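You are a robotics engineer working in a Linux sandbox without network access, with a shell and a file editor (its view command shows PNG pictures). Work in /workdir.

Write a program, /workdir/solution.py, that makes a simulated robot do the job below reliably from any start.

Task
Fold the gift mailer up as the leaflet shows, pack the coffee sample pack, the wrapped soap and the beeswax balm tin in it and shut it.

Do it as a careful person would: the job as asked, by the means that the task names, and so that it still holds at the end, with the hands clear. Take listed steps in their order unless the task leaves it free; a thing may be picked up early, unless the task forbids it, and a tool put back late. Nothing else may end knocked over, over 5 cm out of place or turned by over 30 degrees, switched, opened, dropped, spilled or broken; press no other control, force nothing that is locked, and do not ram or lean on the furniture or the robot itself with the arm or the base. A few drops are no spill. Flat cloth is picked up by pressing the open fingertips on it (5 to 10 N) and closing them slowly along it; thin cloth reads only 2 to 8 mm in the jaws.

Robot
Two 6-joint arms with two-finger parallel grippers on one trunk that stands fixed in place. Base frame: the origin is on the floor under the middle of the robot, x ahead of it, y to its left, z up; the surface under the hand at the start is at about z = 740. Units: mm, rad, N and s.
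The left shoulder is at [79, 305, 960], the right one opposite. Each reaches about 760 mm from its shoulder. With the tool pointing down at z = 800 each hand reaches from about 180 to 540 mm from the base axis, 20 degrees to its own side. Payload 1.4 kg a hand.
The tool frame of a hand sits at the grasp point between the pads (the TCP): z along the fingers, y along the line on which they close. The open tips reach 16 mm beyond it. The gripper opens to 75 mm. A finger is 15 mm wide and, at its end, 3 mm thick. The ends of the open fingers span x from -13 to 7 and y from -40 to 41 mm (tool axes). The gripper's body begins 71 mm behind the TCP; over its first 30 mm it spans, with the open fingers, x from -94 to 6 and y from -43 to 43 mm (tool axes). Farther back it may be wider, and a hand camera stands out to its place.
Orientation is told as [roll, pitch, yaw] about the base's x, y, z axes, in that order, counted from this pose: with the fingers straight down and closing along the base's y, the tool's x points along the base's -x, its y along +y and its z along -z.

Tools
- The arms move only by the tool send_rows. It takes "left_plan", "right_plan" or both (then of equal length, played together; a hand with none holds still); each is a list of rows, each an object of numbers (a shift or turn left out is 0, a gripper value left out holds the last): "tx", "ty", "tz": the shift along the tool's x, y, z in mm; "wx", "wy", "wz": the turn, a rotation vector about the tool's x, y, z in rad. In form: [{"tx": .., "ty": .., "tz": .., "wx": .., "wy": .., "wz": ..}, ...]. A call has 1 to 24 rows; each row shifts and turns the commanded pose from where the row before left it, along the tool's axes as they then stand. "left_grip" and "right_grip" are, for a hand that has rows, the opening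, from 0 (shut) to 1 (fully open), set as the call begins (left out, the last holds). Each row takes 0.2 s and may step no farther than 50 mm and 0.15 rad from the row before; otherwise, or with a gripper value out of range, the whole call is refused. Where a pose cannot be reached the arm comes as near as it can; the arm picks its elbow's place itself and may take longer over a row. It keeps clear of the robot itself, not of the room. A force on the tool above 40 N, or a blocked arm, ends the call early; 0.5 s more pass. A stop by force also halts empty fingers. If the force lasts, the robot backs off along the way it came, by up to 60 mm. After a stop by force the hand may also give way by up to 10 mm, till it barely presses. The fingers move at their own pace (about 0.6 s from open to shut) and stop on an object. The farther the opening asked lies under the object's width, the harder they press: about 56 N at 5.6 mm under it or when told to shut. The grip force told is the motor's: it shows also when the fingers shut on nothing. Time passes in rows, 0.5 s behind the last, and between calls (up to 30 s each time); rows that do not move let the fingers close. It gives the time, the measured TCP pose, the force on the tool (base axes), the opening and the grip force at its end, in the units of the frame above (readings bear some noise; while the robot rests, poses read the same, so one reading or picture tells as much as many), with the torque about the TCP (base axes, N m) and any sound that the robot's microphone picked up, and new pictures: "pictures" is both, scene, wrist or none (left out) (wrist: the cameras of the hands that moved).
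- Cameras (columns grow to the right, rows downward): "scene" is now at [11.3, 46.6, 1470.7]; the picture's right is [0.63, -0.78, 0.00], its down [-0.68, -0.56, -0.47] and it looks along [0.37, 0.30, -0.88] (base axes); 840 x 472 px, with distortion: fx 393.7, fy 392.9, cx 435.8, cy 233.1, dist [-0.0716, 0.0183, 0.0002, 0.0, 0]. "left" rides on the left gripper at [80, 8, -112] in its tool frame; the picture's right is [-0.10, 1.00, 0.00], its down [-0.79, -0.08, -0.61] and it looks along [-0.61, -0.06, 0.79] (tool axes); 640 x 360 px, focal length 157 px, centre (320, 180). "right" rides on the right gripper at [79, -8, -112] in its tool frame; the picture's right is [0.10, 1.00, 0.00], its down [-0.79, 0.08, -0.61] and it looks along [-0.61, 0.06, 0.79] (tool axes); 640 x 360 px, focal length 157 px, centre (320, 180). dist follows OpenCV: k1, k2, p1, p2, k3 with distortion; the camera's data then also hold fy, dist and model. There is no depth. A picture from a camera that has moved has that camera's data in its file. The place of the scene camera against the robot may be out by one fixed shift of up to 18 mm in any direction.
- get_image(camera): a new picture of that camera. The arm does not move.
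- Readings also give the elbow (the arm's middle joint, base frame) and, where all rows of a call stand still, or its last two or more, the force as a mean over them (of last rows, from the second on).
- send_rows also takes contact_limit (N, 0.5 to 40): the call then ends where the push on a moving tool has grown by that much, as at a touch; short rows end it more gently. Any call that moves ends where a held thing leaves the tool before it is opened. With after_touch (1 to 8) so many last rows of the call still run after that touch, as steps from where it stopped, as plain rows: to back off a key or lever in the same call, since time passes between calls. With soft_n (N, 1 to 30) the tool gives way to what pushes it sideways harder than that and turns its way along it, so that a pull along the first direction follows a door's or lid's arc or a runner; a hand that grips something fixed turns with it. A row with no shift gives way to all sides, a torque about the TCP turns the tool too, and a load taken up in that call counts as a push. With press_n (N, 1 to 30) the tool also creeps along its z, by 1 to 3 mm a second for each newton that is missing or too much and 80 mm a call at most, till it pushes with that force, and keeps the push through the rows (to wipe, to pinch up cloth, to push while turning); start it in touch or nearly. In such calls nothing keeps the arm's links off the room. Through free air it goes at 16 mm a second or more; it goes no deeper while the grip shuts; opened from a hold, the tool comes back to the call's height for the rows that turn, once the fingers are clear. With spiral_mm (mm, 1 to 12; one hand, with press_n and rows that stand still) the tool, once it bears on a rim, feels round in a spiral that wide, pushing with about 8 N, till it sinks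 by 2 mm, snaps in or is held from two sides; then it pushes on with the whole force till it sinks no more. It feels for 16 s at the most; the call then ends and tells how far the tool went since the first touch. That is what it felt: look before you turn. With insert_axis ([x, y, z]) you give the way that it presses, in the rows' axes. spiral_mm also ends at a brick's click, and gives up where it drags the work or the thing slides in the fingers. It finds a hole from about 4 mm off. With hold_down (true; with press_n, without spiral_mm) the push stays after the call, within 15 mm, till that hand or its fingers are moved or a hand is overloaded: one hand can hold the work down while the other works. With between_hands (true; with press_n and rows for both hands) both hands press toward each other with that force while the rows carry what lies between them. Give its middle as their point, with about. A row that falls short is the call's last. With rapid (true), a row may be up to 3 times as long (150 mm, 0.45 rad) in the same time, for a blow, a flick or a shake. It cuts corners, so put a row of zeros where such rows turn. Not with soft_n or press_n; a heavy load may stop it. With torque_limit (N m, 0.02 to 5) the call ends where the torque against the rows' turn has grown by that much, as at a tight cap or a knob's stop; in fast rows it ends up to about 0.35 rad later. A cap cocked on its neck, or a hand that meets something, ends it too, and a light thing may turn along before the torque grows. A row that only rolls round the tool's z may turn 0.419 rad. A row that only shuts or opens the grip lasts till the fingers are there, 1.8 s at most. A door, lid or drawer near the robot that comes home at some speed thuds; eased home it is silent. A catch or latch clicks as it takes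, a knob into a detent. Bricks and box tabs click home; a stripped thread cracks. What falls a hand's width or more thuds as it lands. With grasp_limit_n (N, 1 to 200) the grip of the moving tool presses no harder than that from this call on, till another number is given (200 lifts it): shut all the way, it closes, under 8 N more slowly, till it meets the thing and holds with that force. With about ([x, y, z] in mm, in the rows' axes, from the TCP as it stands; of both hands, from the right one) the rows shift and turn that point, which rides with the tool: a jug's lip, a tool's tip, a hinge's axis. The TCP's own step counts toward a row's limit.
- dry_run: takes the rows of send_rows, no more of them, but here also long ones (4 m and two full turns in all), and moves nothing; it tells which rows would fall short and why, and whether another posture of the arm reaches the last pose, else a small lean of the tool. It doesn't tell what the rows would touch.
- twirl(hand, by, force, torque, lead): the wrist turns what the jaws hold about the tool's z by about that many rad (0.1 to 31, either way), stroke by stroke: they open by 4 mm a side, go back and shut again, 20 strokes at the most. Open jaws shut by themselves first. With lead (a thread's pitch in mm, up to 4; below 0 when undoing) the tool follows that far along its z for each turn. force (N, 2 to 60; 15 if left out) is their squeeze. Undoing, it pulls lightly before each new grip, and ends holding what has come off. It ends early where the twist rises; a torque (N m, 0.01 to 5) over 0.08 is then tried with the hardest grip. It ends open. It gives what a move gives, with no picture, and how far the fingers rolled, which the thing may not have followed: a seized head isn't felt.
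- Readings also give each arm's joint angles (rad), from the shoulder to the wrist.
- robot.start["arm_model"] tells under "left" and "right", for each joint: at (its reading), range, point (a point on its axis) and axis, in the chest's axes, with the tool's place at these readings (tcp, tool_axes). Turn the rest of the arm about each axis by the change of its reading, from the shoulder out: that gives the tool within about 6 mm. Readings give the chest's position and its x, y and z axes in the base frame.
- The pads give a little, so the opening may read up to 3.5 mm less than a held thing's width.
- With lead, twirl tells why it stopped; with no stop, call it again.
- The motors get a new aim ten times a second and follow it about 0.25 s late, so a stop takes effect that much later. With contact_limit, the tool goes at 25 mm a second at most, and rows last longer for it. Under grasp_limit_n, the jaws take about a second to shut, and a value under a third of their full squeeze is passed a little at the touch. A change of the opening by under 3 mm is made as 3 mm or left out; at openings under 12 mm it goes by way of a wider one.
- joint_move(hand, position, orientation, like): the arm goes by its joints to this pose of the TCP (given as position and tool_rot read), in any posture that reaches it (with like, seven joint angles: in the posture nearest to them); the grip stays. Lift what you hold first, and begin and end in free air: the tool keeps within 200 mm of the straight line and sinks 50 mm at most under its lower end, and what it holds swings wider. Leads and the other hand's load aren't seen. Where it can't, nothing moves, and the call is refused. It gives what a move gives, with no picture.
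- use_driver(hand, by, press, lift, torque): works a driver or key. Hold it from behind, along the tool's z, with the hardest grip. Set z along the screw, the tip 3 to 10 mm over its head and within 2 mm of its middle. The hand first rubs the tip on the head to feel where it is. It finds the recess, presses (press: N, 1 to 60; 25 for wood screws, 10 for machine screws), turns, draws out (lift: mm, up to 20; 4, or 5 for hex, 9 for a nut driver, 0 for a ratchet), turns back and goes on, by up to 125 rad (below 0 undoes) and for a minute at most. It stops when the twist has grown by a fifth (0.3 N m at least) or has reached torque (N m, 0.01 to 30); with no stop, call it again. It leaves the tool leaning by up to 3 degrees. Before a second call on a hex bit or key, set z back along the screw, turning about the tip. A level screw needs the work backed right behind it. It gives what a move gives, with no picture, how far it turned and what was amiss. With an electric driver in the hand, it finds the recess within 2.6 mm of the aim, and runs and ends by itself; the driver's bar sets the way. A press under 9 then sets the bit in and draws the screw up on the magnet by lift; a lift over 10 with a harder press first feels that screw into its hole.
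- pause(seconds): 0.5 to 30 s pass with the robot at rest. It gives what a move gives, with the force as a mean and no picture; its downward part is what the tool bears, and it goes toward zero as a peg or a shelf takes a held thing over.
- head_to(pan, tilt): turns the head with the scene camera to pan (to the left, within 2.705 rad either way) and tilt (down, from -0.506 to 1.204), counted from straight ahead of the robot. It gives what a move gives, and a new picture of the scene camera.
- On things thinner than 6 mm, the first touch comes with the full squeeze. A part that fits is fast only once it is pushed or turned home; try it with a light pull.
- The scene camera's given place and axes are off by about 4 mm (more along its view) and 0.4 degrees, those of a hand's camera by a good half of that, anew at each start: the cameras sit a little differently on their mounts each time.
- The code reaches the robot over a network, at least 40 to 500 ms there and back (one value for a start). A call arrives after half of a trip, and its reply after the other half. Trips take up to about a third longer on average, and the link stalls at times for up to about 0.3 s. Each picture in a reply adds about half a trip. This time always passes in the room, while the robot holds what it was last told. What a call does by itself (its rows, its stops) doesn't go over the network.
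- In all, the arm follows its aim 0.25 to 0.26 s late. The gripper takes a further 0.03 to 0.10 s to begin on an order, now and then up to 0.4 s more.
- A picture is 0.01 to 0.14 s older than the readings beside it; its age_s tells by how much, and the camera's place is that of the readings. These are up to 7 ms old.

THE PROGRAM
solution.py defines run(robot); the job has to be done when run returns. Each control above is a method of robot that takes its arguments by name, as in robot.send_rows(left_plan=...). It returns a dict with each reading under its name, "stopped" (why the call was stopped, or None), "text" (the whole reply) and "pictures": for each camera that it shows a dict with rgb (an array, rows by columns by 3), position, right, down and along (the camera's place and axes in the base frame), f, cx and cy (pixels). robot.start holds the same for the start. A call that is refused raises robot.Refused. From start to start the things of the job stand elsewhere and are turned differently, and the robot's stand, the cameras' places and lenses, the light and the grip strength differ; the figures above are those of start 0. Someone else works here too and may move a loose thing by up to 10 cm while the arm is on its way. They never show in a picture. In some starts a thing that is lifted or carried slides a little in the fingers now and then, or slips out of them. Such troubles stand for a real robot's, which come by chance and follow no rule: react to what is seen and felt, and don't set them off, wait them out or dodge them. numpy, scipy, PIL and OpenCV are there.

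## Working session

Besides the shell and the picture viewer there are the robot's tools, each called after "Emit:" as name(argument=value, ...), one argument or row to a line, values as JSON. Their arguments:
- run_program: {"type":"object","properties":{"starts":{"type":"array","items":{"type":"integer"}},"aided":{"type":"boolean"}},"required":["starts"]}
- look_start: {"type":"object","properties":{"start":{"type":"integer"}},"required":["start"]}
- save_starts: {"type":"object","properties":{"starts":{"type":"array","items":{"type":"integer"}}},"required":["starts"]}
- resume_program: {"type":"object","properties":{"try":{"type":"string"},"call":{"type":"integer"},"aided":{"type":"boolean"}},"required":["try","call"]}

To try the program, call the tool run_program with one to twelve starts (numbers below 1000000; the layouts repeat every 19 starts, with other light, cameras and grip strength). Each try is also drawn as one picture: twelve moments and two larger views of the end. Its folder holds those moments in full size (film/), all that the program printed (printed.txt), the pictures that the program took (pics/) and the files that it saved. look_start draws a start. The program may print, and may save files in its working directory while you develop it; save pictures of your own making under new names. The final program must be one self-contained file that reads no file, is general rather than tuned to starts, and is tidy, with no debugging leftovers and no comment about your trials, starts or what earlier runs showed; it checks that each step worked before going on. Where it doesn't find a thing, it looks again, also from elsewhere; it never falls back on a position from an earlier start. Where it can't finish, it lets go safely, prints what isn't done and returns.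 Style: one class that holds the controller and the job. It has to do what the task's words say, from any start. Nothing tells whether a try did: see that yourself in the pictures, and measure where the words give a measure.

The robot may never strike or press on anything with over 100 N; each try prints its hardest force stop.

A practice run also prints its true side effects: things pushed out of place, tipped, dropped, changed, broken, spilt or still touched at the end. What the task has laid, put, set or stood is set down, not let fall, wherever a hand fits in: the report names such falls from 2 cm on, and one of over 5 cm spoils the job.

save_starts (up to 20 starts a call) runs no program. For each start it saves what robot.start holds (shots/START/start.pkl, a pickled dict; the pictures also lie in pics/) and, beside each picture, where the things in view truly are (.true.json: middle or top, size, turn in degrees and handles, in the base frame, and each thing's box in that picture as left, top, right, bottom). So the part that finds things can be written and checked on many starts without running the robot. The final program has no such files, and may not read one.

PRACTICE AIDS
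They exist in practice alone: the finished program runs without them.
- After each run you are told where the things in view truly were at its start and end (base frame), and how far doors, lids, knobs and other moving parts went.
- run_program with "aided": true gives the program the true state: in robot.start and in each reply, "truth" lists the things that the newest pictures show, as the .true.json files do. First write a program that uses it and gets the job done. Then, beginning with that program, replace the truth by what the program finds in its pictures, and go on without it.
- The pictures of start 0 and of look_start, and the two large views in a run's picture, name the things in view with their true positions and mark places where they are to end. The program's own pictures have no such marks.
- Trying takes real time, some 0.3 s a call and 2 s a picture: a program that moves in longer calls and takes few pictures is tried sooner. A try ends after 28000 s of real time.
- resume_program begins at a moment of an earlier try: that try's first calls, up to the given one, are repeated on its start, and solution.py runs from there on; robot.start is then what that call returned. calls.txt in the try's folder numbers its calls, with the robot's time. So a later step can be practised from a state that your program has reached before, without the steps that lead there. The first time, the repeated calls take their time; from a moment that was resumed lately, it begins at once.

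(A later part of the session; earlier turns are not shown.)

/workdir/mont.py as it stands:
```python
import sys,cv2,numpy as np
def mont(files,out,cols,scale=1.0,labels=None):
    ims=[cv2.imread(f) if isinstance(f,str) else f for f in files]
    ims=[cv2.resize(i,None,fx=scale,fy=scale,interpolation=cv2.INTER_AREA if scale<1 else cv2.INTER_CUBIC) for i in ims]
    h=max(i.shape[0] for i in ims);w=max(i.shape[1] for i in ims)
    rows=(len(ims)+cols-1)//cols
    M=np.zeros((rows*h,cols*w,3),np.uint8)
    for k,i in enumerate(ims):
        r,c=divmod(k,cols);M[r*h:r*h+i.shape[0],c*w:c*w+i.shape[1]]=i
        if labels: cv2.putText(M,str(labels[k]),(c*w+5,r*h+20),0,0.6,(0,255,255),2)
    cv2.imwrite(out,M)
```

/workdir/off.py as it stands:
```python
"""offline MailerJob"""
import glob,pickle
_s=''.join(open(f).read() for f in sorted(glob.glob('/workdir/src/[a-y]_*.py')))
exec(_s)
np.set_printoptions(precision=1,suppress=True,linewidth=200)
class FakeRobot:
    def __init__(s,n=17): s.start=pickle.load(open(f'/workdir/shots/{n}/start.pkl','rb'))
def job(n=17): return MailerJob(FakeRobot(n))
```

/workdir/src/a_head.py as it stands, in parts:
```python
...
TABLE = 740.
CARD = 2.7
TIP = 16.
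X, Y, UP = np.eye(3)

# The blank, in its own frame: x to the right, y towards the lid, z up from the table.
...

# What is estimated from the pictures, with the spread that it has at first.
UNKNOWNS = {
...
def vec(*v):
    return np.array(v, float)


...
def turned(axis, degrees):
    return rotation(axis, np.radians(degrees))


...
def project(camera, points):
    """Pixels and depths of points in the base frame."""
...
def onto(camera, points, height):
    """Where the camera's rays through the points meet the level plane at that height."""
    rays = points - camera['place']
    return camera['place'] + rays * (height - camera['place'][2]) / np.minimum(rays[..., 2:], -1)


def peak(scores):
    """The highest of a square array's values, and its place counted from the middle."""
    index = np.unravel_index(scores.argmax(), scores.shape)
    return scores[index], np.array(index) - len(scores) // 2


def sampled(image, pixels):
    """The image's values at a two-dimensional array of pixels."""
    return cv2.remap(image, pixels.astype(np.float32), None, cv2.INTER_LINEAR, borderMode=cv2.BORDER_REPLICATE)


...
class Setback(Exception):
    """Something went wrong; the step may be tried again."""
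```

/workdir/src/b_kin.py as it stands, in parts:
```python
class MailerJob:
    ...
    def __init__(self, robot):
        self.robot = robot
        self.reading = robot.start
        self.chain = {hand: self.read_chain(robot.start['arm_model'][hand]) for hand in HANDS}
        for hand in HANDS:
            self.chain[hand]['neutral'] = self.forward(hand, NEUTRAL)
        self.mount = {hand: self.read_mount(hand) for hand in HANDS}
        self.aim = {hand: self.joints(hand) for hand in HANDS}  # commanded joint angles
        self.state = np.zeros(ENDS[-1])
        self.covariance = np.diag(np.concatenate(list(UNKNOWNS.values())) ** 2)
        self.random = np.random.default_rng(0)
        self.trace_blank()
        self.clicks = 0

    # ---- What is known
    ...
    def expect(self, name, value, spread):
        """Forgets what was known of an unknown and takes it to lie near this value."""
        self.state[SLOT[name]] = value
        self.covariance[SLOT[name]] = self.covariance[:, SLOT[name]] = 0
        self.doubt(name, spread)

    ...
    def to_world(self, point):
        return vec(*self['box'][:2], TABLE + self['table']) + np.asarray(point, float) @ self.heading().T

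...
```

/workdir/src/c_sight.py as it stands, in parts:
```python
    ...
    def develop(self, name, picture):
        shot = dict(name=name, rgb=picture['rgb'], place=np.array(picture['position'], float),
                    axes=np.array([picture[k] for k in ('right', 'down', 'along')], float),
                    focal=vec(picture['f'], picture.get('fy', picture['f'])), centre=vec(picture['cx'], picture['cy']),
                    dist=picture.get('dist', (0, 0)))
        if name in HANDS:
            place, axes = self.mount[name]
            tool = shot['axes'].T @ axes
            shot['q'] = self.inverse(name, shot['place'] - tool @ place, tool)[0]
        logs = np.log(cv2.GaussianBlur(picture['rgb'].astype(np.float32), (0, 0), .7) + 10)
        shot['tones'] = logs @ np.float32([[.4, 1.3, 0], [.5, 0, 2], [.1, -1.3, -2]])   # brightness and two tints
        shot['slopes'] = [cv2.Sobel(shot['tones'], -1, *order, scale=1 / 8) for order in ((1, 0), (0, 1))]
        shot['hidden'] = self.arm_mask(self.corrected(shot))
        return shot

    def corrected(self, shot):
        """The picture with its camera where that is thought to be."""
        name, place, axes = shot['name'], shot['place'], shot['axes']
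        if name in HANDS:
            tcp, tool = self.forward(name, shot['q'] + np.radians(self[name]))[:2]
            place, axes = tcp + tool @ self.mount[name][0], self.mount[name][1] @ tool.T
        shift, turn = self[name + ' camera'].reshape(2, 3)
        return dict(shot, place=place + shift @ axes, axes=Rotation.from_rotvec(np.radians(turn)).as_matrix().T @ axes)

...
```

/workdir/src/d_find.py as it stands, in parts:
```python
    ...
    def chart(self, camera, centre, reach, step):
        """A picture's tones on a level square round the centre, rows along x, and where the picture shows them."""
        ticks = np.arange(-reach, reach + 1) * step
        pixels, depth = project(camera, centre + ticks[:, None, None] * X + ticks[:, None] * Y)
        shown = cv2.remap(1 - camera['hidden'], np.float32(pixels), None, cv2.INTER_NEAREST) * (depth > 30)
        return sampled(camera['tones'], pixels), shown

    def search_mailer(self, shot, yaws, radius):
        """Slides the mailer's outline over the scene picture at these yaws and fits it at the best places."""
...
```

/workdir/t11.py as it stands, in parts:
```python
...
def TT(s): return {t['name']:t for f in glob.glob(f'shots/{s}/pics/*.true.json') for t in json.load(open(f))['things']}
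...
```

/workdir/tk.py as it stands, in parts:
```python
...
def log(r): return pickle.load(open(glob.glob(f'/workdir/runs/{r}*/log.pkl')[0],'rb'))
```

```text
start 10: the program ran to its end; ended at 26 s after 11 calls; force stops 0; side effects: none; picture: runs/080_start10/film.png
truly, at the start (base frame, mm): gift mailer middle [358.0, 258.0, 741.0], turned -100.0 degrees; coffee sample pack middle [421.0, -87.0, 756.0], turned 103.0 degrees; gift mailer inside top [362.0, 257.0, 743.0], turned -100.0 degrees; wrapped soap middle [506.0, -68.0, 756.0], turned 103.0 degrees; beeswax balm tin middle [577.0, -52.0, 756.0], turned 103.0 degrees; gift mailer right outer wall middle [339.0, 145.0, 741.0], turned to -0.0 degrees (shut 90.0, open 0.0); gift mailer front wall middle [284.0, 271.0, 741.0], turned to 0.0 degrees (shut 90.0, open 0.0); gift mailer right front ear middle [267.0, 166.0, 741.0], turned to -0.0 degrees (shut 90.0, open 0.0); gift mailer right wall top middle [334.0, 115.0, 741.0], turned to -0.0 degrees (shut 90.0, open 0.0); gift mailer back wall middle [433.0, 245.0, 741.0], turned to -0.0 degrees (shut 90.0, open 0.0); gift mailer right back ear middle [413.0, 141.0, 741.0], turned to 0.0 degrees (shut 90.0, open 0.0); gift mailer right inner wall middle [329.0, 87.0, 741.0], turned to 0.0 degrees (shut 90.0, open 0.0); gift mailer left front ear middle [303.0, 375.0, 741.0], turned to -0.0 degrees (shut 90.0, open 0.0); gift mailer left outer wall middle [378.0, 371.0, 741.0], turned to -0.0 degrees (shut 90.0, open 0.0); gift mailer lid middle [506.0, 233.0, 741.0], turned to -0.0 degrees (shut 90.0, open 0.0); gift mailer right lid wing middle [490.0, 138.0, 741.0], turned to 0.0 degrees (shut 90.0, open 0.0)
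truly, at the end (base frame, mm): gift mailer middle [358.0, 258.0, 741.0], turned -100.0 degrees; coffee sample pack middle [421.0, -87.0, 756.0], turned 103.0 degrees; gift mailer inside top [362.0, 257.0, 743.0], turned -100.0 degrees; wrapped soap middle [506.0, -68.0, 756.0], turned 103.0 degrees; beeswax balm tin middle [577.0, -52.0, 756.0], turned 103.0 degrees; goods board middle [494.0, -71.0, 744.0], turned 103.0 degrees; yellow t-shirt middle [587.0, -285.0, 773.0], its own corners (two of the hem, then the upper outer ends) [[590.0, -351.0, 741.0], [592.0, -295.0, 741.0], [685.0, -257.0, 741.0], [509.0, -343.0, 746.0]], the middle of its top edge [593.0, -203.0, 742.0], 20% lying open; gift mailer right inner wall middle [329.0, 87.0, 741.0], turned to 0.0 degrees (shut 90.0, open 0.0); gift mailer left front ear middle [303.0, 375.0, 741.0], turned to -0.0 degrees (shut 90.0, open 0.0); gift mailer left inner wall middle [388.0, 429.0, 741.0], turned to -0.0 degrees (shut 90.0, open 0.0); gift mailer right wall top middle [334.0, 115.0, 741.0], turned to -0.0 degrees (shut 90.0, open 0.0); gift mailer left wall top middle [383.0, 401.0, 741.0], turned to -0.0 degrees (shut 90.0, open 0.0); gift mailer left outer wall middle [378.0, 371.0, 741.0], turned to -0.0 degrees (shut 90.0, open 0.0); gift mailer right outer wall middle [339.0, 145.0, 741.0], turned to -0.0 degrees (shut 90.0, open 0.0); gift mailer right back ear middle [413.0, 141.0, 741.0], turned to 0.0 degrees (shut 90.0, open 0.0); gift mailer front wall middle [284.0, 271.0, 741.0], turned to 0.0 degrees (shut 90.0, open 0.0)
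truly, parts that move: gift mailer right outer wall turns from 90 (shut) to 0 (open) degrees: -0 at the start, -0 to -0 on the way, -0 at the end; gift mailer front wall turns from 90 (shut) to 0 (open) degrees: 0 at the start, 0 to 0 on the way, 0 at the end; gift mailer right front ear turns from 90 (shut) to 0 (open) degrees: -0 at the start, -0 to -0 on the way, -0 at the end; gift mailer right wall top turns from 90 (shut) to 0 (open) degrees: -0 at the start, -0 to -0 on the way, -0 at the end; gift mailer back wall turns from 90 (shut) to 0 (open) degrees: -0 at the start, -0 to -0 on the way, -0 at the end; gift mailer right back ear turns from 90 (shut) to 0 (open) degrees: 0 at the start, 0 to 0 on the way, 0 at the end; gift mailer right inner wall turns from 90 (shut) to 0 (open) degrees: 0 at the start, 0 to 0 on the way, 0 at the end; gift mailer left front ear turns from 90 (shut) to 0 (open) degrees: -0 at the start, -0 to -0 on the way, -0 at the end
0.98 box [ 358.  258. -100.] err [-24.   -8.5   0.5]  [-0.  0. -0.  0.  0.  0.]
left 0.98 box [ 358.  258. -100.] err [-14.5  -6.9   0.1]  [ 1.3 -2.5  2.5 -0.4  0.2  0.7] [11.3  6.8 -1.3 -0.2  0.3 -0.2]
right 0.97 box [ 358.  258. -100.] err [-12.8  -4.    0.1]  [ 0.3 -0.5  1.5  0.8 -0.2 -0.7] [ 9.5  5.1 -0.1 -0.1  0.3 -0.2]

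start 11: the program ran to its end; ended at 22 s after 11 calls; force stops 0; side effects: none; picture: runs/080_start11/film.png
truly, at the start (base frame, mm): gift mailer middle [392.0, 343.0, 741.0], turned -86.0 degrees; coffee sample pack middle [495.0, -70.0, 756.0], turned 128.0 degrees; gift mailer inside top [396.0, 343.0, 743.0], turned -86.0 degrees; wrapped soap middle [563.0, -17.0, 756.0], turned 128.0 degrees; beeswax balm tin middle [621.0, 28.0, 756.0], turned 128.0 degrees; gift mailer right front ear middle [325.0, 232.0, 741.0], turned to -0.0 degrees (shut 90.0, open 0.0); gift mailer front wall middle [317.0, 338.0, 741.0], turned to 0.0 degrees (shut 90.0, open 0.0); gift mailer right outer wall middle [399.0, 228.0, 741.0], turned to -0.0 degrees (shut 90.0, open 0.0); gift mailer right wall top middle [401.0, 198.0, 741.0], turned to -0.0 degrees (shut 90.0, open 0.0); gift mailer right inner wall middle [403.0, 169.0, 741.0], turned to 0.0 degrees (shut 90.0, open 0.0); gift mailer left front ear middle [311.0, 444.0, 741.0], turned to -0.0 degrees (shut 90.0, open 0.0); gift mailer right back ear middle [472.0, 242.0, 741.0], turned to 0.0 degrees (shut 90.0, open 0.0); gift mailer back wall middle [467.0, 347.0, 741.0], turned to -0.0 degrees (shut 90.0, open 0.0); gift mailer left outer wall middle [385.0, 457.0, 741.0], turned to -0.0 degrees (shut 90.0, open 0.0); gift mailer left wall top middle [383.0, 487.0, 741.0], turned to -0.0 degrees (shut 90.0, open 0.0); gift mailer left back ear middle [459.0, 453.0, 741.0], turned to 0.0 degrees (shut 90.0, open 0.0)
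truly, at the end (base frame, mm): gift mailer middle [392.0, 343.0, 741.0], turned -86.0 degrees; coffee sample pack middle [495.0, -70.0, 756.0], turned 128.0 degrees; gift mailer inside top [396.0, 343.0, 743.0], turned -86.0 degrees; wrapped soap middle [563.0, -17.0, 756.0], turned 128.0 degrees; beeswax balm tin middle [621.0, 28.0, 756.0], turned 128.0 degrees; gift mailer left front ear middle [311.0, 444.0, 741.0], turned to -0.0 degrees (shut 90.0, open 0.0); gift mailer left inner wall middle [381.0, 516.0, 741.0], turned to -0.0 degrees (shut 90.0, open 0.0); gift mailer left wall top middle [383.0, 487.0, 741.0], turned to -0.0 degrees (shut 90.0, open 0.0); gift mailer left outer wall middle [385.0, 457.0, 741.0], turned to -0.0 degrees (shut 90.0, open 0.0); goods board middle [554.0, -24.0, 744.0], turned 128.0 degrees; gift mailer front wall middle [317.0, 338.0, 741.0], turned to 0.0 degrees (shut 90.0, open 0.0); yellow t-shirt middle [637.0, -285.0, 773.0], its own corners (two of the hem, then the upper outer ends) [[640.0, -351.0, 741.0], [642.0, -295.0, 741.0], [735.0, -257.0, 741.0], [559.0, -343.0, 746.0]], the middle of its top edge [643.0, -203.0, 742.0], 20% lying open; gift mailer left back ear middle [459.0, 453.0, 741.0], turned to 0.0 degrees (shut 90.0, open 0.0); gift mailer right inner wall middle [403.0, 169.0, 741.0], turned to 0.0 degrees (shut 90.0, open 0.0); gift mailer back wall middle [467.0, 347.0, 741.0], turned to -0.0 degrees (shut 90.0, open 0.0); gift mailer left lid wing middle [535.0, 448.0, 741.0], turned to 0.0 degrees (shut 90.0, open 0.0)
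truly, parts that move: gift mailer right front ear turns from 90 (shut) to 0 (open) degrees: -0 at the start, -0 to -0 on the way, -0 at the end; gift mailer front wall turns from 90 (shut) to 0 (open) degrees: 0 at the start, 0 to 0 on the way, 0 at the end; gift mailer right outer wall turns from 90 (shut) to 0 (open) degrees: -0 at the start, -0 to -0 on the way, -0 at the end; gift mailer right wall top turns from 90 (shut) to 0 (open) degrees: -0 at the start, -0 to -0 on the way, -0 at the end; gift mailer right inner wall turns from 90 (shut) to 0 (open) degrees: 0 at the start, 0 to 0 on the way, 0 at the end; gift mailer left front ear turns from 90 (shut) to 0 (open) degrees: -0 at the start, -0 to -0 on the way, -0 at the end; gift mailer right back ear turns from 90 (shut) to 0 (open) degrees: 0 at the start, 0 to 0 on the way, 0 at the end; gift mailer back wall turns from 90 (shut) to 0 (open) degrees: -0 at the start, -0 to -0 on the way, -0 at the end
0.99 box [392. 343. -86.] err [-6.9  6.6 -0.1]  [ 0. -0.  0.  0.  0.  0.]
left 0.99 box [392. 343. -86.] err [-5.5  5.1 -0.1]  [-1.1 -0.7  0.3  1.4 -0.8 -0.2] [-1.1 -1.5  5.7 -0.1  0.   0. ]
right 0.92 box [392. 343. -86.] err [-5.3  5.2 -0.6]  [ 1.   0.9  0.8  0.6  0.7 -1.1] [-1.2 -1.4  5.7 -0.1  0.1  0.1]
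```

```bash
cd /workdir && cat >> tk.py <<'EOF'
def load(r,s=None):
    return pickle.load(open(sorted(glob.glob(f'/workdir/runs/{r}_start{"*" if s is None else s}/log.pkl'))[0],'rb'))
def restore(e,j=None):
    """job and shot as they stood at a logged picture"""
    j=j or job(17);j.reading=e['reading'];j.state=e['state'].copy();j.covariance=e['cov'].astype(float);j.cast=dict(e['cast'])
    p=dict(e['picture']);p['rgb']=cv2.imdecode(p['rgb'],1);return j,j.develop(e['name'],p)
EOF
cat > t13.py <<'EOF'
from tk import *
ims=[]
for s in range(12):
    e=load('080',s)[0];j,sh=restore(e)
    G=vec(500,150,740)+np.arange(200,-201,-1)[:,None,None]*2*X+np.arange(300,-301,-1)[:,None]*2*Y
    im=cv2.remap(sh['rgb'][...,::-1]*(1-sh['hidden'][...,None]*.3).astype(np.float32),np.float32(project(sh,G)[0]),None,1).astype(np.uint8)
    for x in range(200,900,100):
        for y in range(-400,800,100): cv2.circle(im,(int(300-(y-150)/2),int(200-(x-500)/2)),2,(0,255,0) if (x,y)!=(400,200) else (0,0,255),-1)
    ims.append(im)
mont(ims,'v/a.png',3,.85,list(range(12)))
EOF
python t13.py
```

```text
(no output)
```

View /workdir/v/a.png

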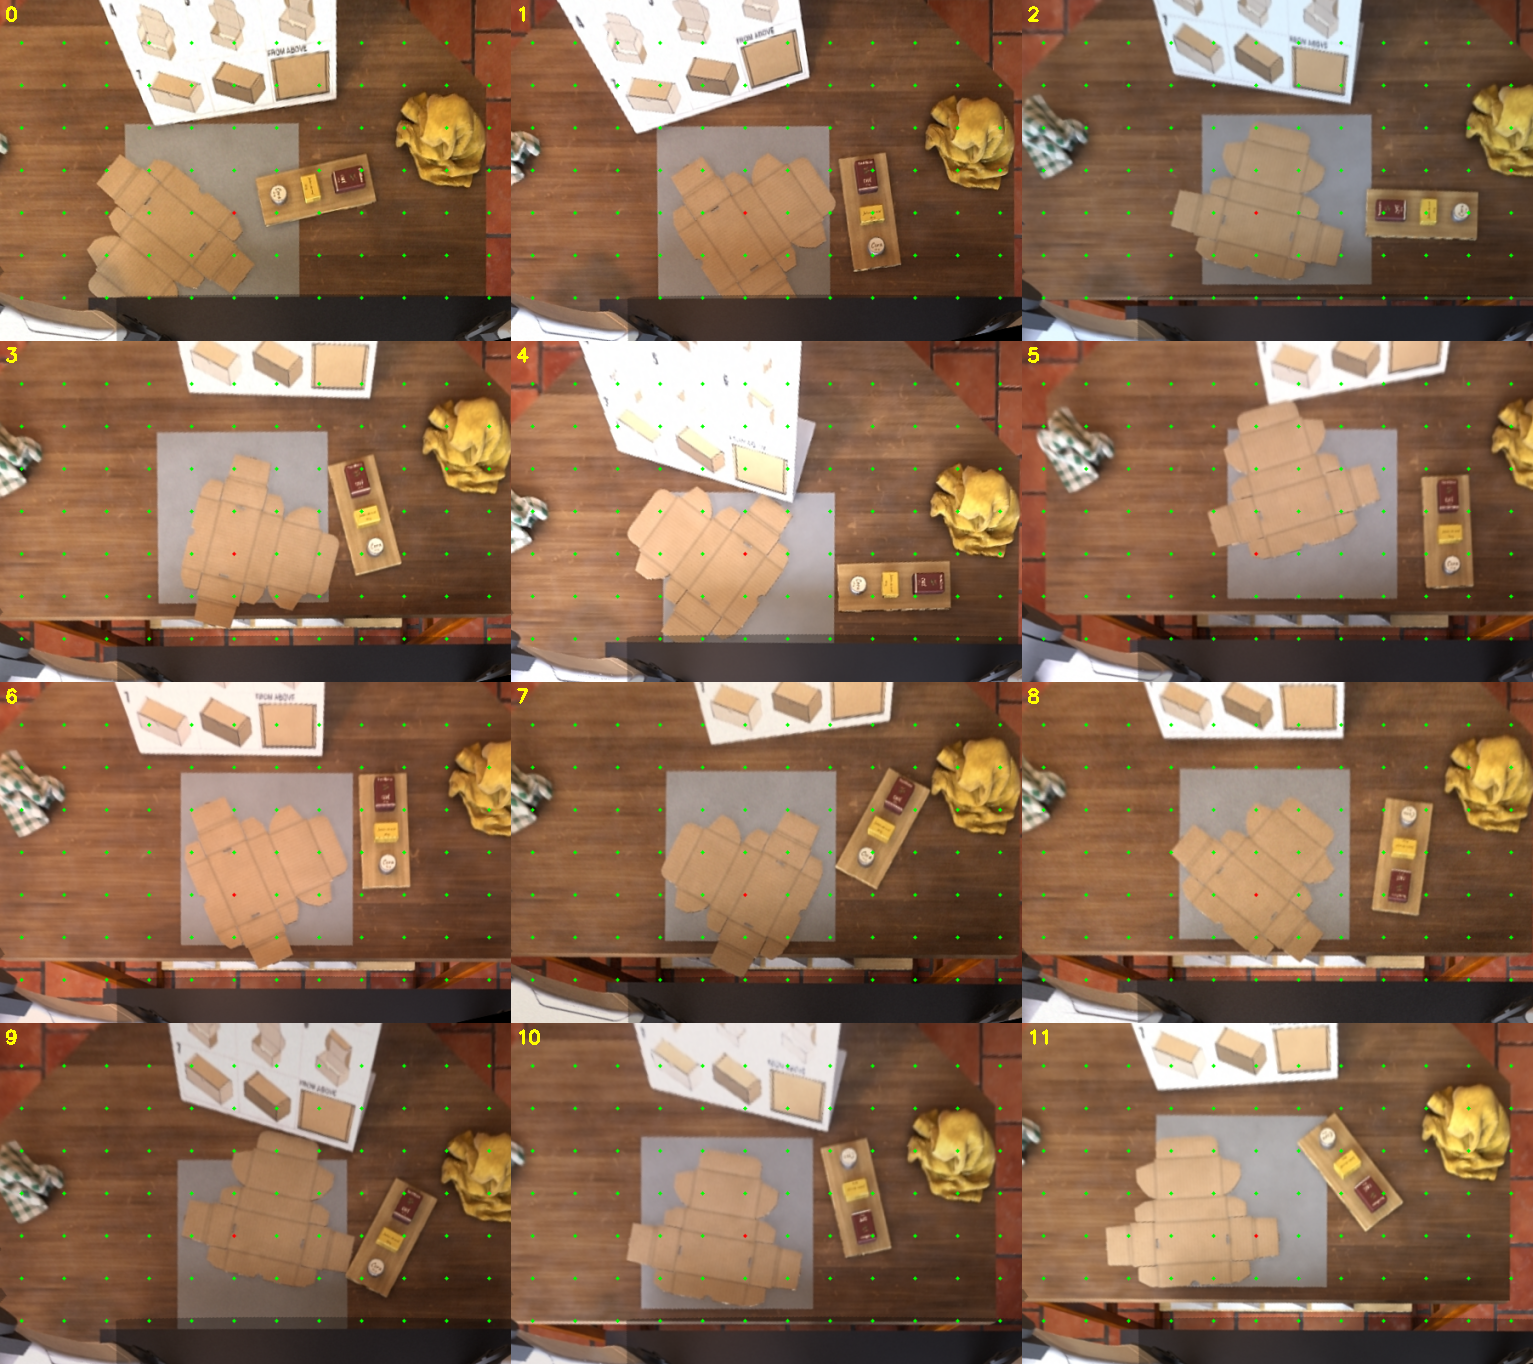

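```bash
cd /workdir && cat > t14.py <<'EOF'
from tk import *
np.set_printoptions(precision=2)
GOOD=('coffee sample pack','wrapped soap','beeswax balm tin')
ims=[]
for s in range(12):
    L=load('080',s);T={}
    for e in L: T.update(e['truth'])
    for e in (L[0],L[-1]):
        j,sh=restore(L[-1]);_,sh=restore(e,j);j.state=L[-1]['state'].copy();cam=j.corrected(sh);d=np.r_[j['box'][:2]-L[0]['box'][:2],0]
        def col(P,cam=cam):
            p=project(cam,np.array(P,float))[0];ok=(sampled(cam['hidden'],p[None])[0]==0)&(p>0).all(1)&(p<cam['hidden'].shape[::-1]).all(1)
            return np.median(sampled(cam['tones'],p[None])[0][ok],0) if ok.any() else np.zeros(3)
        G=np.array([(x,y,3) for x in range(-70,71,10) for y in range(-90,230,10)]);g=np.array([(x,y,0) for x in range(-12,13,3) for y in range(-12,13,3)])
        c=col(j.to_world(G));b=T['goods board']
        print(s,e['name'][0],'card',c,*[f"{n[:4]} {col(g+T[n]['centre']+d+vec(0,0,8))-c}" for n in GOOD],'board',col(np.array([(x,y,4) for x in(-45,45) for y in range(-100,100,10)])@turned(UP,b['yaw']).T+b['centre']+d)-c)
    ims.append(sh['rgb'][::-1,::-1,::-1])
mont(ims,'v/a.png',3,.8,list(range(12)))
EOF
python t14.py
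```

```text
0 s card [5.1  0.87 0.8 ] coff [-0.77  0.25 -0.27] wrap [0.16 0.72 1.11] bees [ 0.29 -0.37 -0.3 ] board [-0.07  0.14  0.19]
0 r card [5.11 0.8  0.67] coff [-5.11 -0.8  -0.67] wrap [-0.06  0.3   0.45] bees [-0.02 -0.33 -0.27] board [-0.04  0.12  0.17]
1 s card [5.06 0.8  0.67] coff [-0.75  0.23 -0.3 ] wrap [0.11 0.71 1.09] bees [ 0.09 -0.23 -0.19] board [-0.11  0.14  0.18]
1 r card [5.06 0.8  0.65] coff [-0.73  0.18 -0.23] wrap [0.07 0.68 1.07] bees [ 0.09 -0.22 -0.19] board [-0.4   0.19  0.18]
2 s card [5.07 0.49 0.43] coff [-0.74  0.28 -0.24] wrap [0.11 0.74 1.15] bees [ 0.16 -0.28 -0.23] board [-0.19  0.22  0.25]
2 r card [5.23 0.67 0.58] coff [-0.75  0.3  -0.19] wrap [0.11 0.73 1.13] bees [ 0.04 -0.39 -0.32] board [-0.23  0.19  0.23]
3 s card [5.27 0.66 0.54] coff [-0.76  0.39 -0.18] wrap [0.12 0.59 1.05] bees [ 0.22 -0.42 -0.28] board [-0.05  0.16  0.23]
3 r card [5.16 0.53 0.45] coff [-0.71  0.33 -0.09] wrap [0.1  0.54 0.91] bees [ 0.2  -0.35 -0.26] board [-0.03  0.14  0.2 ]
4 s card [5.36 0.6  0.49] coff [-0.97  0.34 -0.22] wrap [-0.04  0.78  1.17] bees [ 0.11 -0.33 -0.19] board [-0.36  0.34  0.34]
4 r card [5.2  0.61 0.49] coff [-1.15  0.2  -0.28] wrap [-0.04  0.82  1.18] bees [ 0.14 -0.26 -0.19] board [-0.43  0.38  0.38]
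5 s card [5.24 0.58 0.44] coff [-0.89  0.41 -0.11] wrap [-0.06  0.85  1.25] bees [ 0.04 -0.21 -0.16] board [-0.27  0.25  0.3 ]
5 r card [5.25 0.61 0.46] coff [-0.82  0.44  0.2 ] wrap [-0.08  0.85  1.24] bees [-0.22 -0.3  -0.23] board [-0.3   0.27  0.26]
6 s card [5.26 0.72 0.54] coff [-0.81  0.33 -0.19] wrap [0.06 0.68 1.09] bees [ 0.19 -0.4  -0.27] board [-0.11  0.16  0.23]
6 r card [5.38 0.59 0.47] coff [-0.7   0.22 -0.18] wrap [-0.03  0.44  0.79] bees [ 0.1  -0.49 -0.36] board [-0.12  0.17  0.23]
7 s card [5.11 0.71 0.6 ] coff [-0.73  0.4  -0.14] wrap [0.13 0.73 1.14] bees [ 0.26 -0.34 -0.26] board [-0.01  0.14  0.2 ]
7 r card [5.12 0.58 0.47] coff [-0.68  0.28 -0.04] wrap [0.13 0.65 1.05] bees [ 0.31 -0.42 -0.3 ] board [-0.1   0.17  0.23]
8 s card [5.2  0.7  0.62] coff [-0.76  0.28 -0.25] wrap [0.09 0.73 1.13] bees [ 0.19 -0.32 -0.25] board [-0.06  0.15  0.21]
8 r card [5.15 0.67 0.57] coff [-0.75  0.3  -0.22] wrap [0.05 0.67 1.05] bees [ 0.14 -0.3  -0.24] board [-0.1   0.17  0.23]
9 s card [4.96 0.76 0.61] coff [-0.76  0.31 -0.19] wrap [0.08 0.77 1.15] bees [ 0.16 -0.27 -0.23] board [-0.1   0.18  0.23]
9 r card [5.15 0.74 0.62] coff [-0.84  0.32 -0.18] wrap [0.06 0.76 1.14] bees [ 0.15 -0.28 -0.23] board [-0.16  0.18  0.21]
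10 s card [5.11 0.6  0.46] coff [-0.77  0.33 -0.18] wrap [0.11 0.69 1.09] bees [ 0.25 -0.34 -0.25] board [-0.06  0.16  0.22]
10 r card [5.3  0.71 0.53] coff [-0.8   0.36 -0.2 ] wrap [-5.3  -0.71 -0.53] bees [-5.3  -0.71 -0.53] board [-0.12  0.18  0.24]
11 s card [5.3  0.55 0.46] coff [-0.76  0.37 -0.17] wrap [0.04 0.79 1.21] bees [ 0.15 -0.27 -0.18] board [-0.1   0.21  0.28]
11 r card [5.36 0.51 0.42] coff [-5.36 -0.51 -0.42] wrap [-5.36 -0.51 -0.42] bees [-5.36 -0.51 -0.42] board [-0.34  0.28  0.32]
```

```bash
cd /workdir && for r in 034 062 066 067 068 074 075 076 079; do echo "## $r"; awk '/^def main/{buf=""} {buf=buf"\n"$0} END{print buf}' runs/${r}_start17/solution.py | head -12; done; cat runs/036*/printed.txt | cut -c1-200 | head -40; cat runs/066*/printed.txt | cut -c1-220 | head -60
```

```text
## 034

def main(j):
    walls(j);j.check('walls')
## 062

def main(j):
    carry(j,(410,215,-83));homes(j);j.pic();j.check('B');expect(j,fw=85,bw=78,tf=26)
    crack(j,1);crack(j,-1);j.check('cracked')
    ears(j,1);ears(j,-1);j.check('ears')
## 066

def main(j):
    lock(j,-1);drop_lid(j,-1);homes(j);j.pic();j.cheat();j.check('left')
    take_lid(j,1);side(j,1);lock(j,1);drop_lid(j,1);homes(j);j.pic();j.cheat();j.check('sides')
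## 067

def main(j):
    j.cheat();shift(j,(400,110,-78));j.check('P')
    pack(j,'coffee sample pack',45,90,(-45,3),10);pack(j,'wrapped soap',36,0,(49,3),-10);pack(j,'beeswax balm tin',40,999,(4,2),0);j.check('packed')
## 068

def main(j):
    j.pic();j.cheat()
    pack(j,'coffee sample pack',45,90,(-44,6),9,N=25);pack(j,'wrapped soap',36,0,(49,8),-9,N=25);pack(j,'beeswax balm tin',40,999,(4,-2),0,N=25,up=4);j.check('packed')
## 074

def main(j):
    hold=(*lid_way(1,92),vec(0,0,-6));wing(j,1,hold);expect(j,rlw=88);j.check('wingR');crease_tuck(j,hold);expect(j,tf=62);j.cheat();j.check('creased')
    if j.angles['tuck flap']<52: return
    hold=take_tuck(j,-1);drop_lid(j,1);wing(j,-1,hold);expect(j,llw=88);drop_tuck(j,-1,hold);j.pic('right');j.check('wings');shut(j)
## 075

def main(j):
    hold=(*lid_way(1,92),vec(0,0,-6));j.cheat() if 0 else 0;crease_tuck(j,hold);expect(j,tf=62);j.cheat();j.check('creased')
    if j.angles['tuck flap']<52: return
    hold=take_tuck(j,-1);drop_lid(j,1);wing(j,-1,hold);expect(j,llw=88);drop_tuck(j,-1,hold);j.pic('right');j.check('wings');shut(j)
## 076

def main(j):
    expect(j,tf=72,llw=91);shut(j)
## 079

def main(j):
    shut(j)
54 l to [-15.   10.    2.7] at [-16.5  14.4   2.7] F [-0. -0. 16.] op 0 gap 503 box 365,177,-1 fw=25
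57 r to [ 30.  -17.3  28.9] at [ 30.2 -17.8  24.1] F [-2. -4.  9.] op 0 gap 43 box 365,177,-1 fw=139 lfe=-8 rfe=-8
61 l to [-30.  105.8 157.3] at [-32.5 108.  157.4] F [2. 3. 0.] op 0 gap 172 box 365,177,-1 fw=141 bw=56 l=13 tf=34 lfe=-9 rfe=-9
box 365,177,-1 fw=141 bw=56 l=13 tf=34 lfe=-9 rfe=-9
box 365,177,-1 fw=141 bw=27 tf=27 lfe=-10 rfe=-10
[-3.1  1.7 -2.1] [ 3.  3. -3.] box 365,177,-1 fw=141 bw=27 tf=27 rfe=-10
[-2.8 -0.5 -0.6] [ 2.  4. -4.] box 365,177,-1 fw=142 bw=39 l=3 tf=27 rfe=-11
[-3.  -3.1  1.3] [ 1.  3. -4.] box 365,177,-1 fw=142 bw=51 l=3 tf=27 rfe=-12
[-4.8  2.4 -3.1] [ 1.  5. -1.] box 364,175,0 fw=143 bw=97 lfe=-14 rfe=-14
[-3.8  4.1  0.3] [-0.  7.  6.] box 364,175,0 fw=143 bw=136 l=-2 tf=26 lbe=-2 rfe=-14 rbe=-2
[-0.6 -2.2 -7.7]
box 363,191,3 bw=78 tf=25 
checkpoint walls 80 box 363,191,3 bw=78 tf=25
 steer [-85.5   8.   24. ] err [-2.1 -6.5 -4.4]
!! ['stopped in row 3 (left hand): the held thing left the tool; the commanded pose is now the measured one']
pinch box 401,214,-84 fw=84 bw=90 lfe=90 low=90 lwt=70 liw=110 rfe=78 rbe=82 [-89.4  14.8  28.4] 9.4 4.9
!! ['heard: click']
drag box 401,213,-84 fw=88 bw=90 lfe=89 low=90 lwt=82 liw=98 rfe=78 rbe=82 [-87.5  11.4  14.8] 9.4 5.4
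out box 401,214,-84 fw=88 bw=90 tf=25 rfe=78 rbe=82 [-150.5  -60.3  199.2] 24.5 0.1
checkpoint left 205 box 396,211,-84 fw=88 bw=90 tf=25 low=90 lwt=82 liw=98
 steer [-60.   39.2 110.9] err [-0.6 -0.1 -0.6]
 steer [-60.   45.2 111.3] err [ 1.4 -0.6 -1. ]
box 397,212,-84 fw=88 bw=90 l=2 tf=25 low=90 lwt=82 liw=98 rfe=78 rbe=82 2.2
 steer [222.   0.   8.] err [0.7 1.  0.6]
 steer [-60.   45.2 143.3] err [0.2 0.1 0.7]
box 398,211,-85 bw=90 l=2 tf=25 low=90 lwt=82 liw=98 rfe=78 row=10 rwt=6 riw=5
[ 2.3 -2.   0.8] [ 3. -1.  0.] 0.0 box 396,211,-85 l=2 tf=25 lwt=82 liw=98 rfe=90 rbe=90 row=90 rwt=13 riw=10
[-6.9 -3.6  7.8] [ 3. -2.  4.] 50.0 box 396,211,-85 l=2 tf=25 lwt=82 liw=98 rfe=90 rbe=90 row=90 rwt=38 riw=14
[-0.4 -4.  -3.8] [ 1. -1.  1.] 50.0 box 396,211,-85 fw=88 l=2 tf=25 lwt=82 rfe=90 rbe=90 row=90 rwt=87 riw=11
 steer [94. -4. 38.] err [ 2.5 -0.2  0.4]
box 397,211,-85 fw=88 l=2 tf=25 lwt=82 rfe=90 rbe=90 row=90 rwt=98 riw=9
 steer [92.  2. 28.] err [ 2.1  0.  -2.9]
box 397,211,-85 fw=88 l=2 tf=25 lwt=82 rfe=90 rbe=90 row=90 rwt=99 riw=28
 steer [91.  6. 22.] err [ 1.   1.2 -4.9]
box 397,212,-85 fw=88 l=2 tf=25 lwt=82 rfe=90 rbe=90 row=90 rwt=99 riw=50
checkpoint straddle1 236 box 397,212,-85 fw=88 l=2 tf=25 lwt=82 rfe=90 rbe=90 row=90 rwt=99 riw=50
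 steer [85.5  8.  24. ] err [ 5.2  0.9 -1.3]
!! ['stopped in row 3 (right hand): the held thing left the tool; the commanded pose is now the measured one']
pinch box 398,212,-84 fw=88 l=2 tf=25 lwt=82 rfe=90 rbe=90 row=90 rwt=71 riw=109 [85.1  7.8 26.8] 9.4 6.0
!! ['heard: click']
drag box 398,212,-84 fw=89 l=2 tf=25 lwt=82 rfe=89 rbe=89 row=90 rwt=84 riw=96 [86.4  7.2  2.9] 9.4 6.8
out box 398,212,-84 fw=89 bw=90 l=2 tf=25 low=90 lwt=82 liw=98 rbe=89 rwt=84 [151.1 -59.6 197.9] 24.5 0.1
checkpoint sides 253 box 399,211,-84 fw=89 bw=90 tf=25 low=90 lwt=82 liw=98
```

```bash
cd /workdir && python - <<'EOF'
p='/workdir/src/a_head.py';s=open(p).read()
s=s.replace('''# What is estimated from''','''# Colours are told as tones: brightness, red over blue and green over blue, on a log scale.
KRAFT = np.array([0, .65, .55])
THICK = 17.                                          # height of each of the goods
BOARD = (260, 110, 8)
# name: (length and width, round, tones, place in the mailer, lean of the hand that sets it down)
GOODS = {'coffee sample pack': ((70, 45), False, (-.78, .97, .35), (-44, 6), 9),
         'wrapped soap': ((54, 36), False, (.07, 1.37, 1.67), (49, 8), -9),
         'beeswax balm tin': ((40, 40), True, (.18, .32, .3), (4, -2), 0)}

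# What is estimated from''')
open(p,'w').write(s)
p='/workdir/src/b_kin.py';s=open(p).read()
s=s.replace('''        self.clicks = 0
''','''        self.cast = {}                                          # what each camera adds to the tones
        self.goods = {}                                         # middle of each one's top, and bearing of its length
        self.board = self.free = None
        self.clicks = 0
''')
open(p,'w').write(s)
p='/workdir/src/c_sight.py';s=open(p).read()
s=s.replace('''        shot['tones'] = logs @ np.float32([[.4, 1.3, 0], [.5, 0, 2], [.1, -1.3, -2]])   # brightness and two tints
''','''        shot['tones'] = logs @ np.float32([[.4, 1.3, 0], [.5, 0, 2], [.1, -1.3, -2]]) - self.cast.get(name, 0)
''')
s=s.replace('''    def corrected(self, shot):''','''    def balance(self, shot):
        """Learns a camera's colour cast from the flat blank."""
        camera = self.corrected(shot)
        pixels = project(camera, self.to_world([[(x, y, CARD) for x in range(-60, 61, 10) for y in range(-80, 200, 10)]]))[0]
        shown = cv2.remap(1 - camera['hidden'], np.float32(pixels), None, cv2.INTER_NEAREST) > 0
        if shot['name'] not in self.cast and shown.sum() > 60:
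            self.cast[shot['name']] = np.float32(np.median(sampled(shot['tones'], pixels)[shown], 0) - KRAFT)
            shot['tones'] -= self.cast[shot['name']]

    def corrected(self, shot):''')
open(p,'w').write(s)
EOF
cat >> src/d_find.py <<'EOF'

    def spot(self, name, shot, centre, radius, step):
        """Looks for one of the goods round the centre of its top. Tells how well, where and how turned it shows."""
        size, is_round, tones = GOODS[name][:3]
        camera, half = self.corrected(shot), int(66 / step)
        seen, shown = self.chart(camera, centre, half + int(radius / step), step)
        likeness = np.minimum(1.6 * np.exp(-(((seen - tones) / (.5, .22, .22)) ** 2).sum(2) / 2), 1) * shown
        foot = (onto(camera, centre - THICK * UP, centre[2]) - centre) @ (1, 1j, 0) * (not is_round)
        outline = size[0] / 2 * np.exp(2j * np.pi * np.arange(32) / 32) if is_round else rectangle(*size)
        results = []
        for bearing in [0] if is_round else range(0, 180, 3):
            top = outline * np.exp(1j * np.radians(bearing))
            mask = np.zeros((2 * half + 1, 2 * half + 1), np.float32)
            paint(mask, np.r_[top, top + foot] / step + half * (1 + 1j), 1)
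            template = mask - cv2.GaussianBlur(mask, (0, 0), 6 / step)
            score, place = peak(cv2.matchTemplate(np.float32(likeness), template, cv2.TM_CCORR))
            results.append((score / template.clip(0).sum(), *place, bearing))
        score, x, y, bearing = max(results)
        return score, centre + step * vec(x, y, 0), bearing

    def map_table(self, shot):
        """Finds the goods, their board and the leaflet, and maps how far each place of the table is from these."""
        centre, radius = vec(430, -30, TABLE + BOARD[2] + THICK), 330
        for name in sorted(GOODS, key=lambda name: -GOODS[name][2][2]):
            score, place, bearing = self.spot(name, shot, centre, radius, 2.)
            if score < .4:
                raise Setback(f'the {name} is not to be seen')
            if not self.goods:
                centre, radius = place, 190
            self.goods[name] = place, bearing
        row = np.array([place @ (1, 1j, 0) for place, _ in self.goods.values()])
        first, last = row[list(np.unravel_index(np.abs(row - row[:, None]).argmax(), (3, 3)))]
        self.board = (first + last) / 2, (last - first) / abs(last - first)
        tones, shown = self.chart(self.corrected(shot), vec(*MAP[:2], TABLE), 150, MAP[2])
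        white = np.uint8((tones[..., 0] > -.05) & (tones[..., 1] < .3) & (tones[..., 2] < .3) & (shown > 0))
        white[:130] = 0                                         # the robot's own arms are white, too
        taken = np.zeros(white.shape, np.uint8)
        for outline in cv2.findContours(cv2.morphologyEx(white, cv2.MORPH_OPEN, np.ones((2, 2))), 0, 2)[0]:
            if cv2.contourArea(outline) > 400:
                cv2.fillConvexPoly(taken, cv2.convexHull(outline), 1)
        paint(taken, self.cells(self.board[0] + self.board[1] * rectangle(BOARD[0] + 8, BOARD[1])), 1)
        inside, outside = (cv2.distanceTransform(part, cv2.DIST_L2, 5) for part in (taken, 1 - taken))
        self.free = MAP[2] * (outside - inside)

    def cells(self, places):
        return (places - complex(*MAP[:2])) / MAP[2] + 150 * (1 + 1j)
EOF
python - <<'EOF'
p='/workdir/src/a_head.py';s=open(p).read()
s=s.replace('''def sampled(image''','''def rectangle(length, width):
    """Its corners, as complex numbers."""
    return np.array([complex(x * length, y * width) / 2 for x in (-1, 1) for y in (-1, 1)])


def paint(image, points, value):
    """Fills the hull of points whose real part is the row and whose imaginary part is the column."""
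    cv2.fillConvexPoly(image, cv2.convexHull(np.int32(np.c_[points.imag, points.real] * 16)), value, shift=4)


def sampled(image''')
s=s.replace('''TIP = 16.
''','''TIP = 16.
MAP = (550, 100, 4.)                                 # middle of the map of the table, and size of its cells
''')
open(p,'w').write(s)
EOF
cat > t15.py <<'EOF'
from tk import *
from t11 import TT
ims=[]
for s in range(19):
    if s<12:
        L=load('080',s);T={}
        for e in L: T.update(e['truth'])
        j,sh=restore(L[0]);j.state=L[-1]['state'].copy();d=np.r_[j['box'][:2]-L[0]['box'][:2],0]
    else:
        j=job(s);T=TT(s);j.expect('box',(380,180,0),1);sh=j.develop('scene',j.reading['pictures']['scene']);j.search_mailer(sh,np.arange(-180,180,4),300);d=np.r_[j['box'][:2]-T['gift mailer']['centre'][:2],0]
    j.balance(sh);sp=j.spot;o=[];t0=time.time()
    def spot(n,*a):
        r=sp(n,*a);o.append(f"{n[:4]} {r[0]:.2f} {(r[1]-T[n]['centre']-d)[:2]} {(r[2]-T[n]['yaw']+45)%90-45 if n[0]!='b' else 0:.0f}");return r
    j.spot=spot
    try: j.map_table(sh)
    except Setback as e: print(s,e,o);continue
    print(s,*o,round(time.time()-t0,1));o=[]
    if s<12 and s!=5:
        j.balance(restore(L[2],j)[1]);c=dict(j.cast);_,w=restore(dict(L[-1],cast=c),j)
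        for n in GOODS: spot(n,w,j.goods[n][0],30,1.)
        print('    wrist',*o)
    G=vec(*MAP[:2],740)+(np.arange(-150,151)*4)[:,None,None]*X+(np.arange(-150,151)*4)[:,None]*Y
    im=cv2.remap(sh['rgb'][...,::-1].copy(),np.float32(project(j.corrected(sh),G)[0]),None,1)
    im[np.abs(j.free)<5]=(0,0,255);ims.append(im[::-1,::-1][40:250].copy())
mont(ims,'v/a.png',5,1,list(range(19)))
EOF
python t15.py
```

```text
0 the wrapped soap is not to be seen ['wrap 0.38 [13.78  2.06] 3']
1 the wrapped soap is not to be seen ['wrap 0.35 [16.69  1.92] -2']
2 the coffee sample pack is not to be seen ['wrap 0.42 [10.79 -1.57] -4', 'coff 0.31 [-4.21 -4.57] 2']
3 the wrapped soap is not to be seen ['wrap 0.38 [ 131.6 -206.4] -11']
4 wrap 0.50 [-4.2  -0.07] -2 coff 0.41 [-7.2   0.93] -2 bees 0.63 [-6.2   0.93] 0 0.1
    wrist coff 0.33 [  4.8  -11.07] 1 wrap 0.48 [17.8   0.93] -2 bees 0.77 [ 4.8  -0.07] 0
5 wrap 0.55 [2.3  1.22] 0 coff 0.42 [-4.7  -2.78] -3 bees 0.53 [-2.7   3.22] 0 0.1
6 wrap 0.41 [ 0.43 -0.57] -2 coff 0.44 [-2.57 -1.57] -2 bees 0.65 [-2.57  0.43] 0 0.1
    wrist coff 0.28 [-10.57  -0.57] 4 wrap 0.16 [-23.57  -6.57] 1 bees 0.58 [-8.57  0.43] 0
7 the wrapped soap is not to be seen ['wrap 0.40 [0.68 1.61] 1']
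8 the wrapped soap is not to be seen ['wrap 0.38 [14.54 -2.18] 1']
9 the wrapped soap is not to be seen ['wrap 0.34 [2.49 4.85] 0']
10 the wrapped soap is not to be seen ['wrap 0.37 [  44.83 -194.13] -19']
11 the coffee sample pack is not to be seen ['wrap 0.50 [-1.61 -2.17] 4', 'coff 0.36 [2.39 0.83] -2']
12 the wrapped soap is not to be seen ['wrap 0.34 [14.64 -1.25] 5']
13 the wrapped soap is not to be seen ['wrap 0.29 [-6.16 -9.99] -40']
14 the wrapped soap is not to be seen ['wrap 0.31 [23.31 -9.18] 0']
15 the wrapped soap is not to be seen ['wrap 0.00 [-105.7    37.23] 5']
16 the wrapped soap is not to be seen ['wrap 0.27 [22.83 -0.82] -1']
17 the wrapped soap is not to be seen ['wrap 0.32 [-0.34  0.88] -3']
18 the wrapped soap is not to be seen ['wrap 0.15 [  88.28 -271.58] -8']
```

```bash
cd /workdir && cat > t16.py <<'EOF'
from tk import *
ims=[]
for s in (1,4,6,9):
    L=load('080',s);T={}
    for e in L: T.update(e['truth'])
    j,sh=restore(L[0]);j.state=L[-1]['state'].copy();d=np.r_[j['box'][:2]-L[0]['box'][:2],0];j.balance(sh)
    c=dict(j.cast);_,w=restore(dict(L[2],cast=c),j);j.balance(w);c=dict(j.cast);_,w=restore(dict(L[-1],cast=c),j)
    for shot in (sh,w):
        cam=j.corrected(shot);C=vec(*T['wrapped soap']['centre'])+d+UP*9
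        seen,shown=j.chart(cam,C,130,1.);rgb=j.chart(dict(cam,tones=cam['rgb']),C,130,1.)[0]
        lk=np.dstack([np.minimum(1.6*np.exp(-(((seen-GOODS[n][2])/(.5,.22,.22))**2).sum(2)/2),1)*shown for n in GOODS])
        ims+=[rgb[...,::-1].copy(),np.uint8(lk*255)[...,::-1].copy()]
mont(ims,'v/a.png',4,1.2)
EOF
python t16.py
```

```text
(no output)
```

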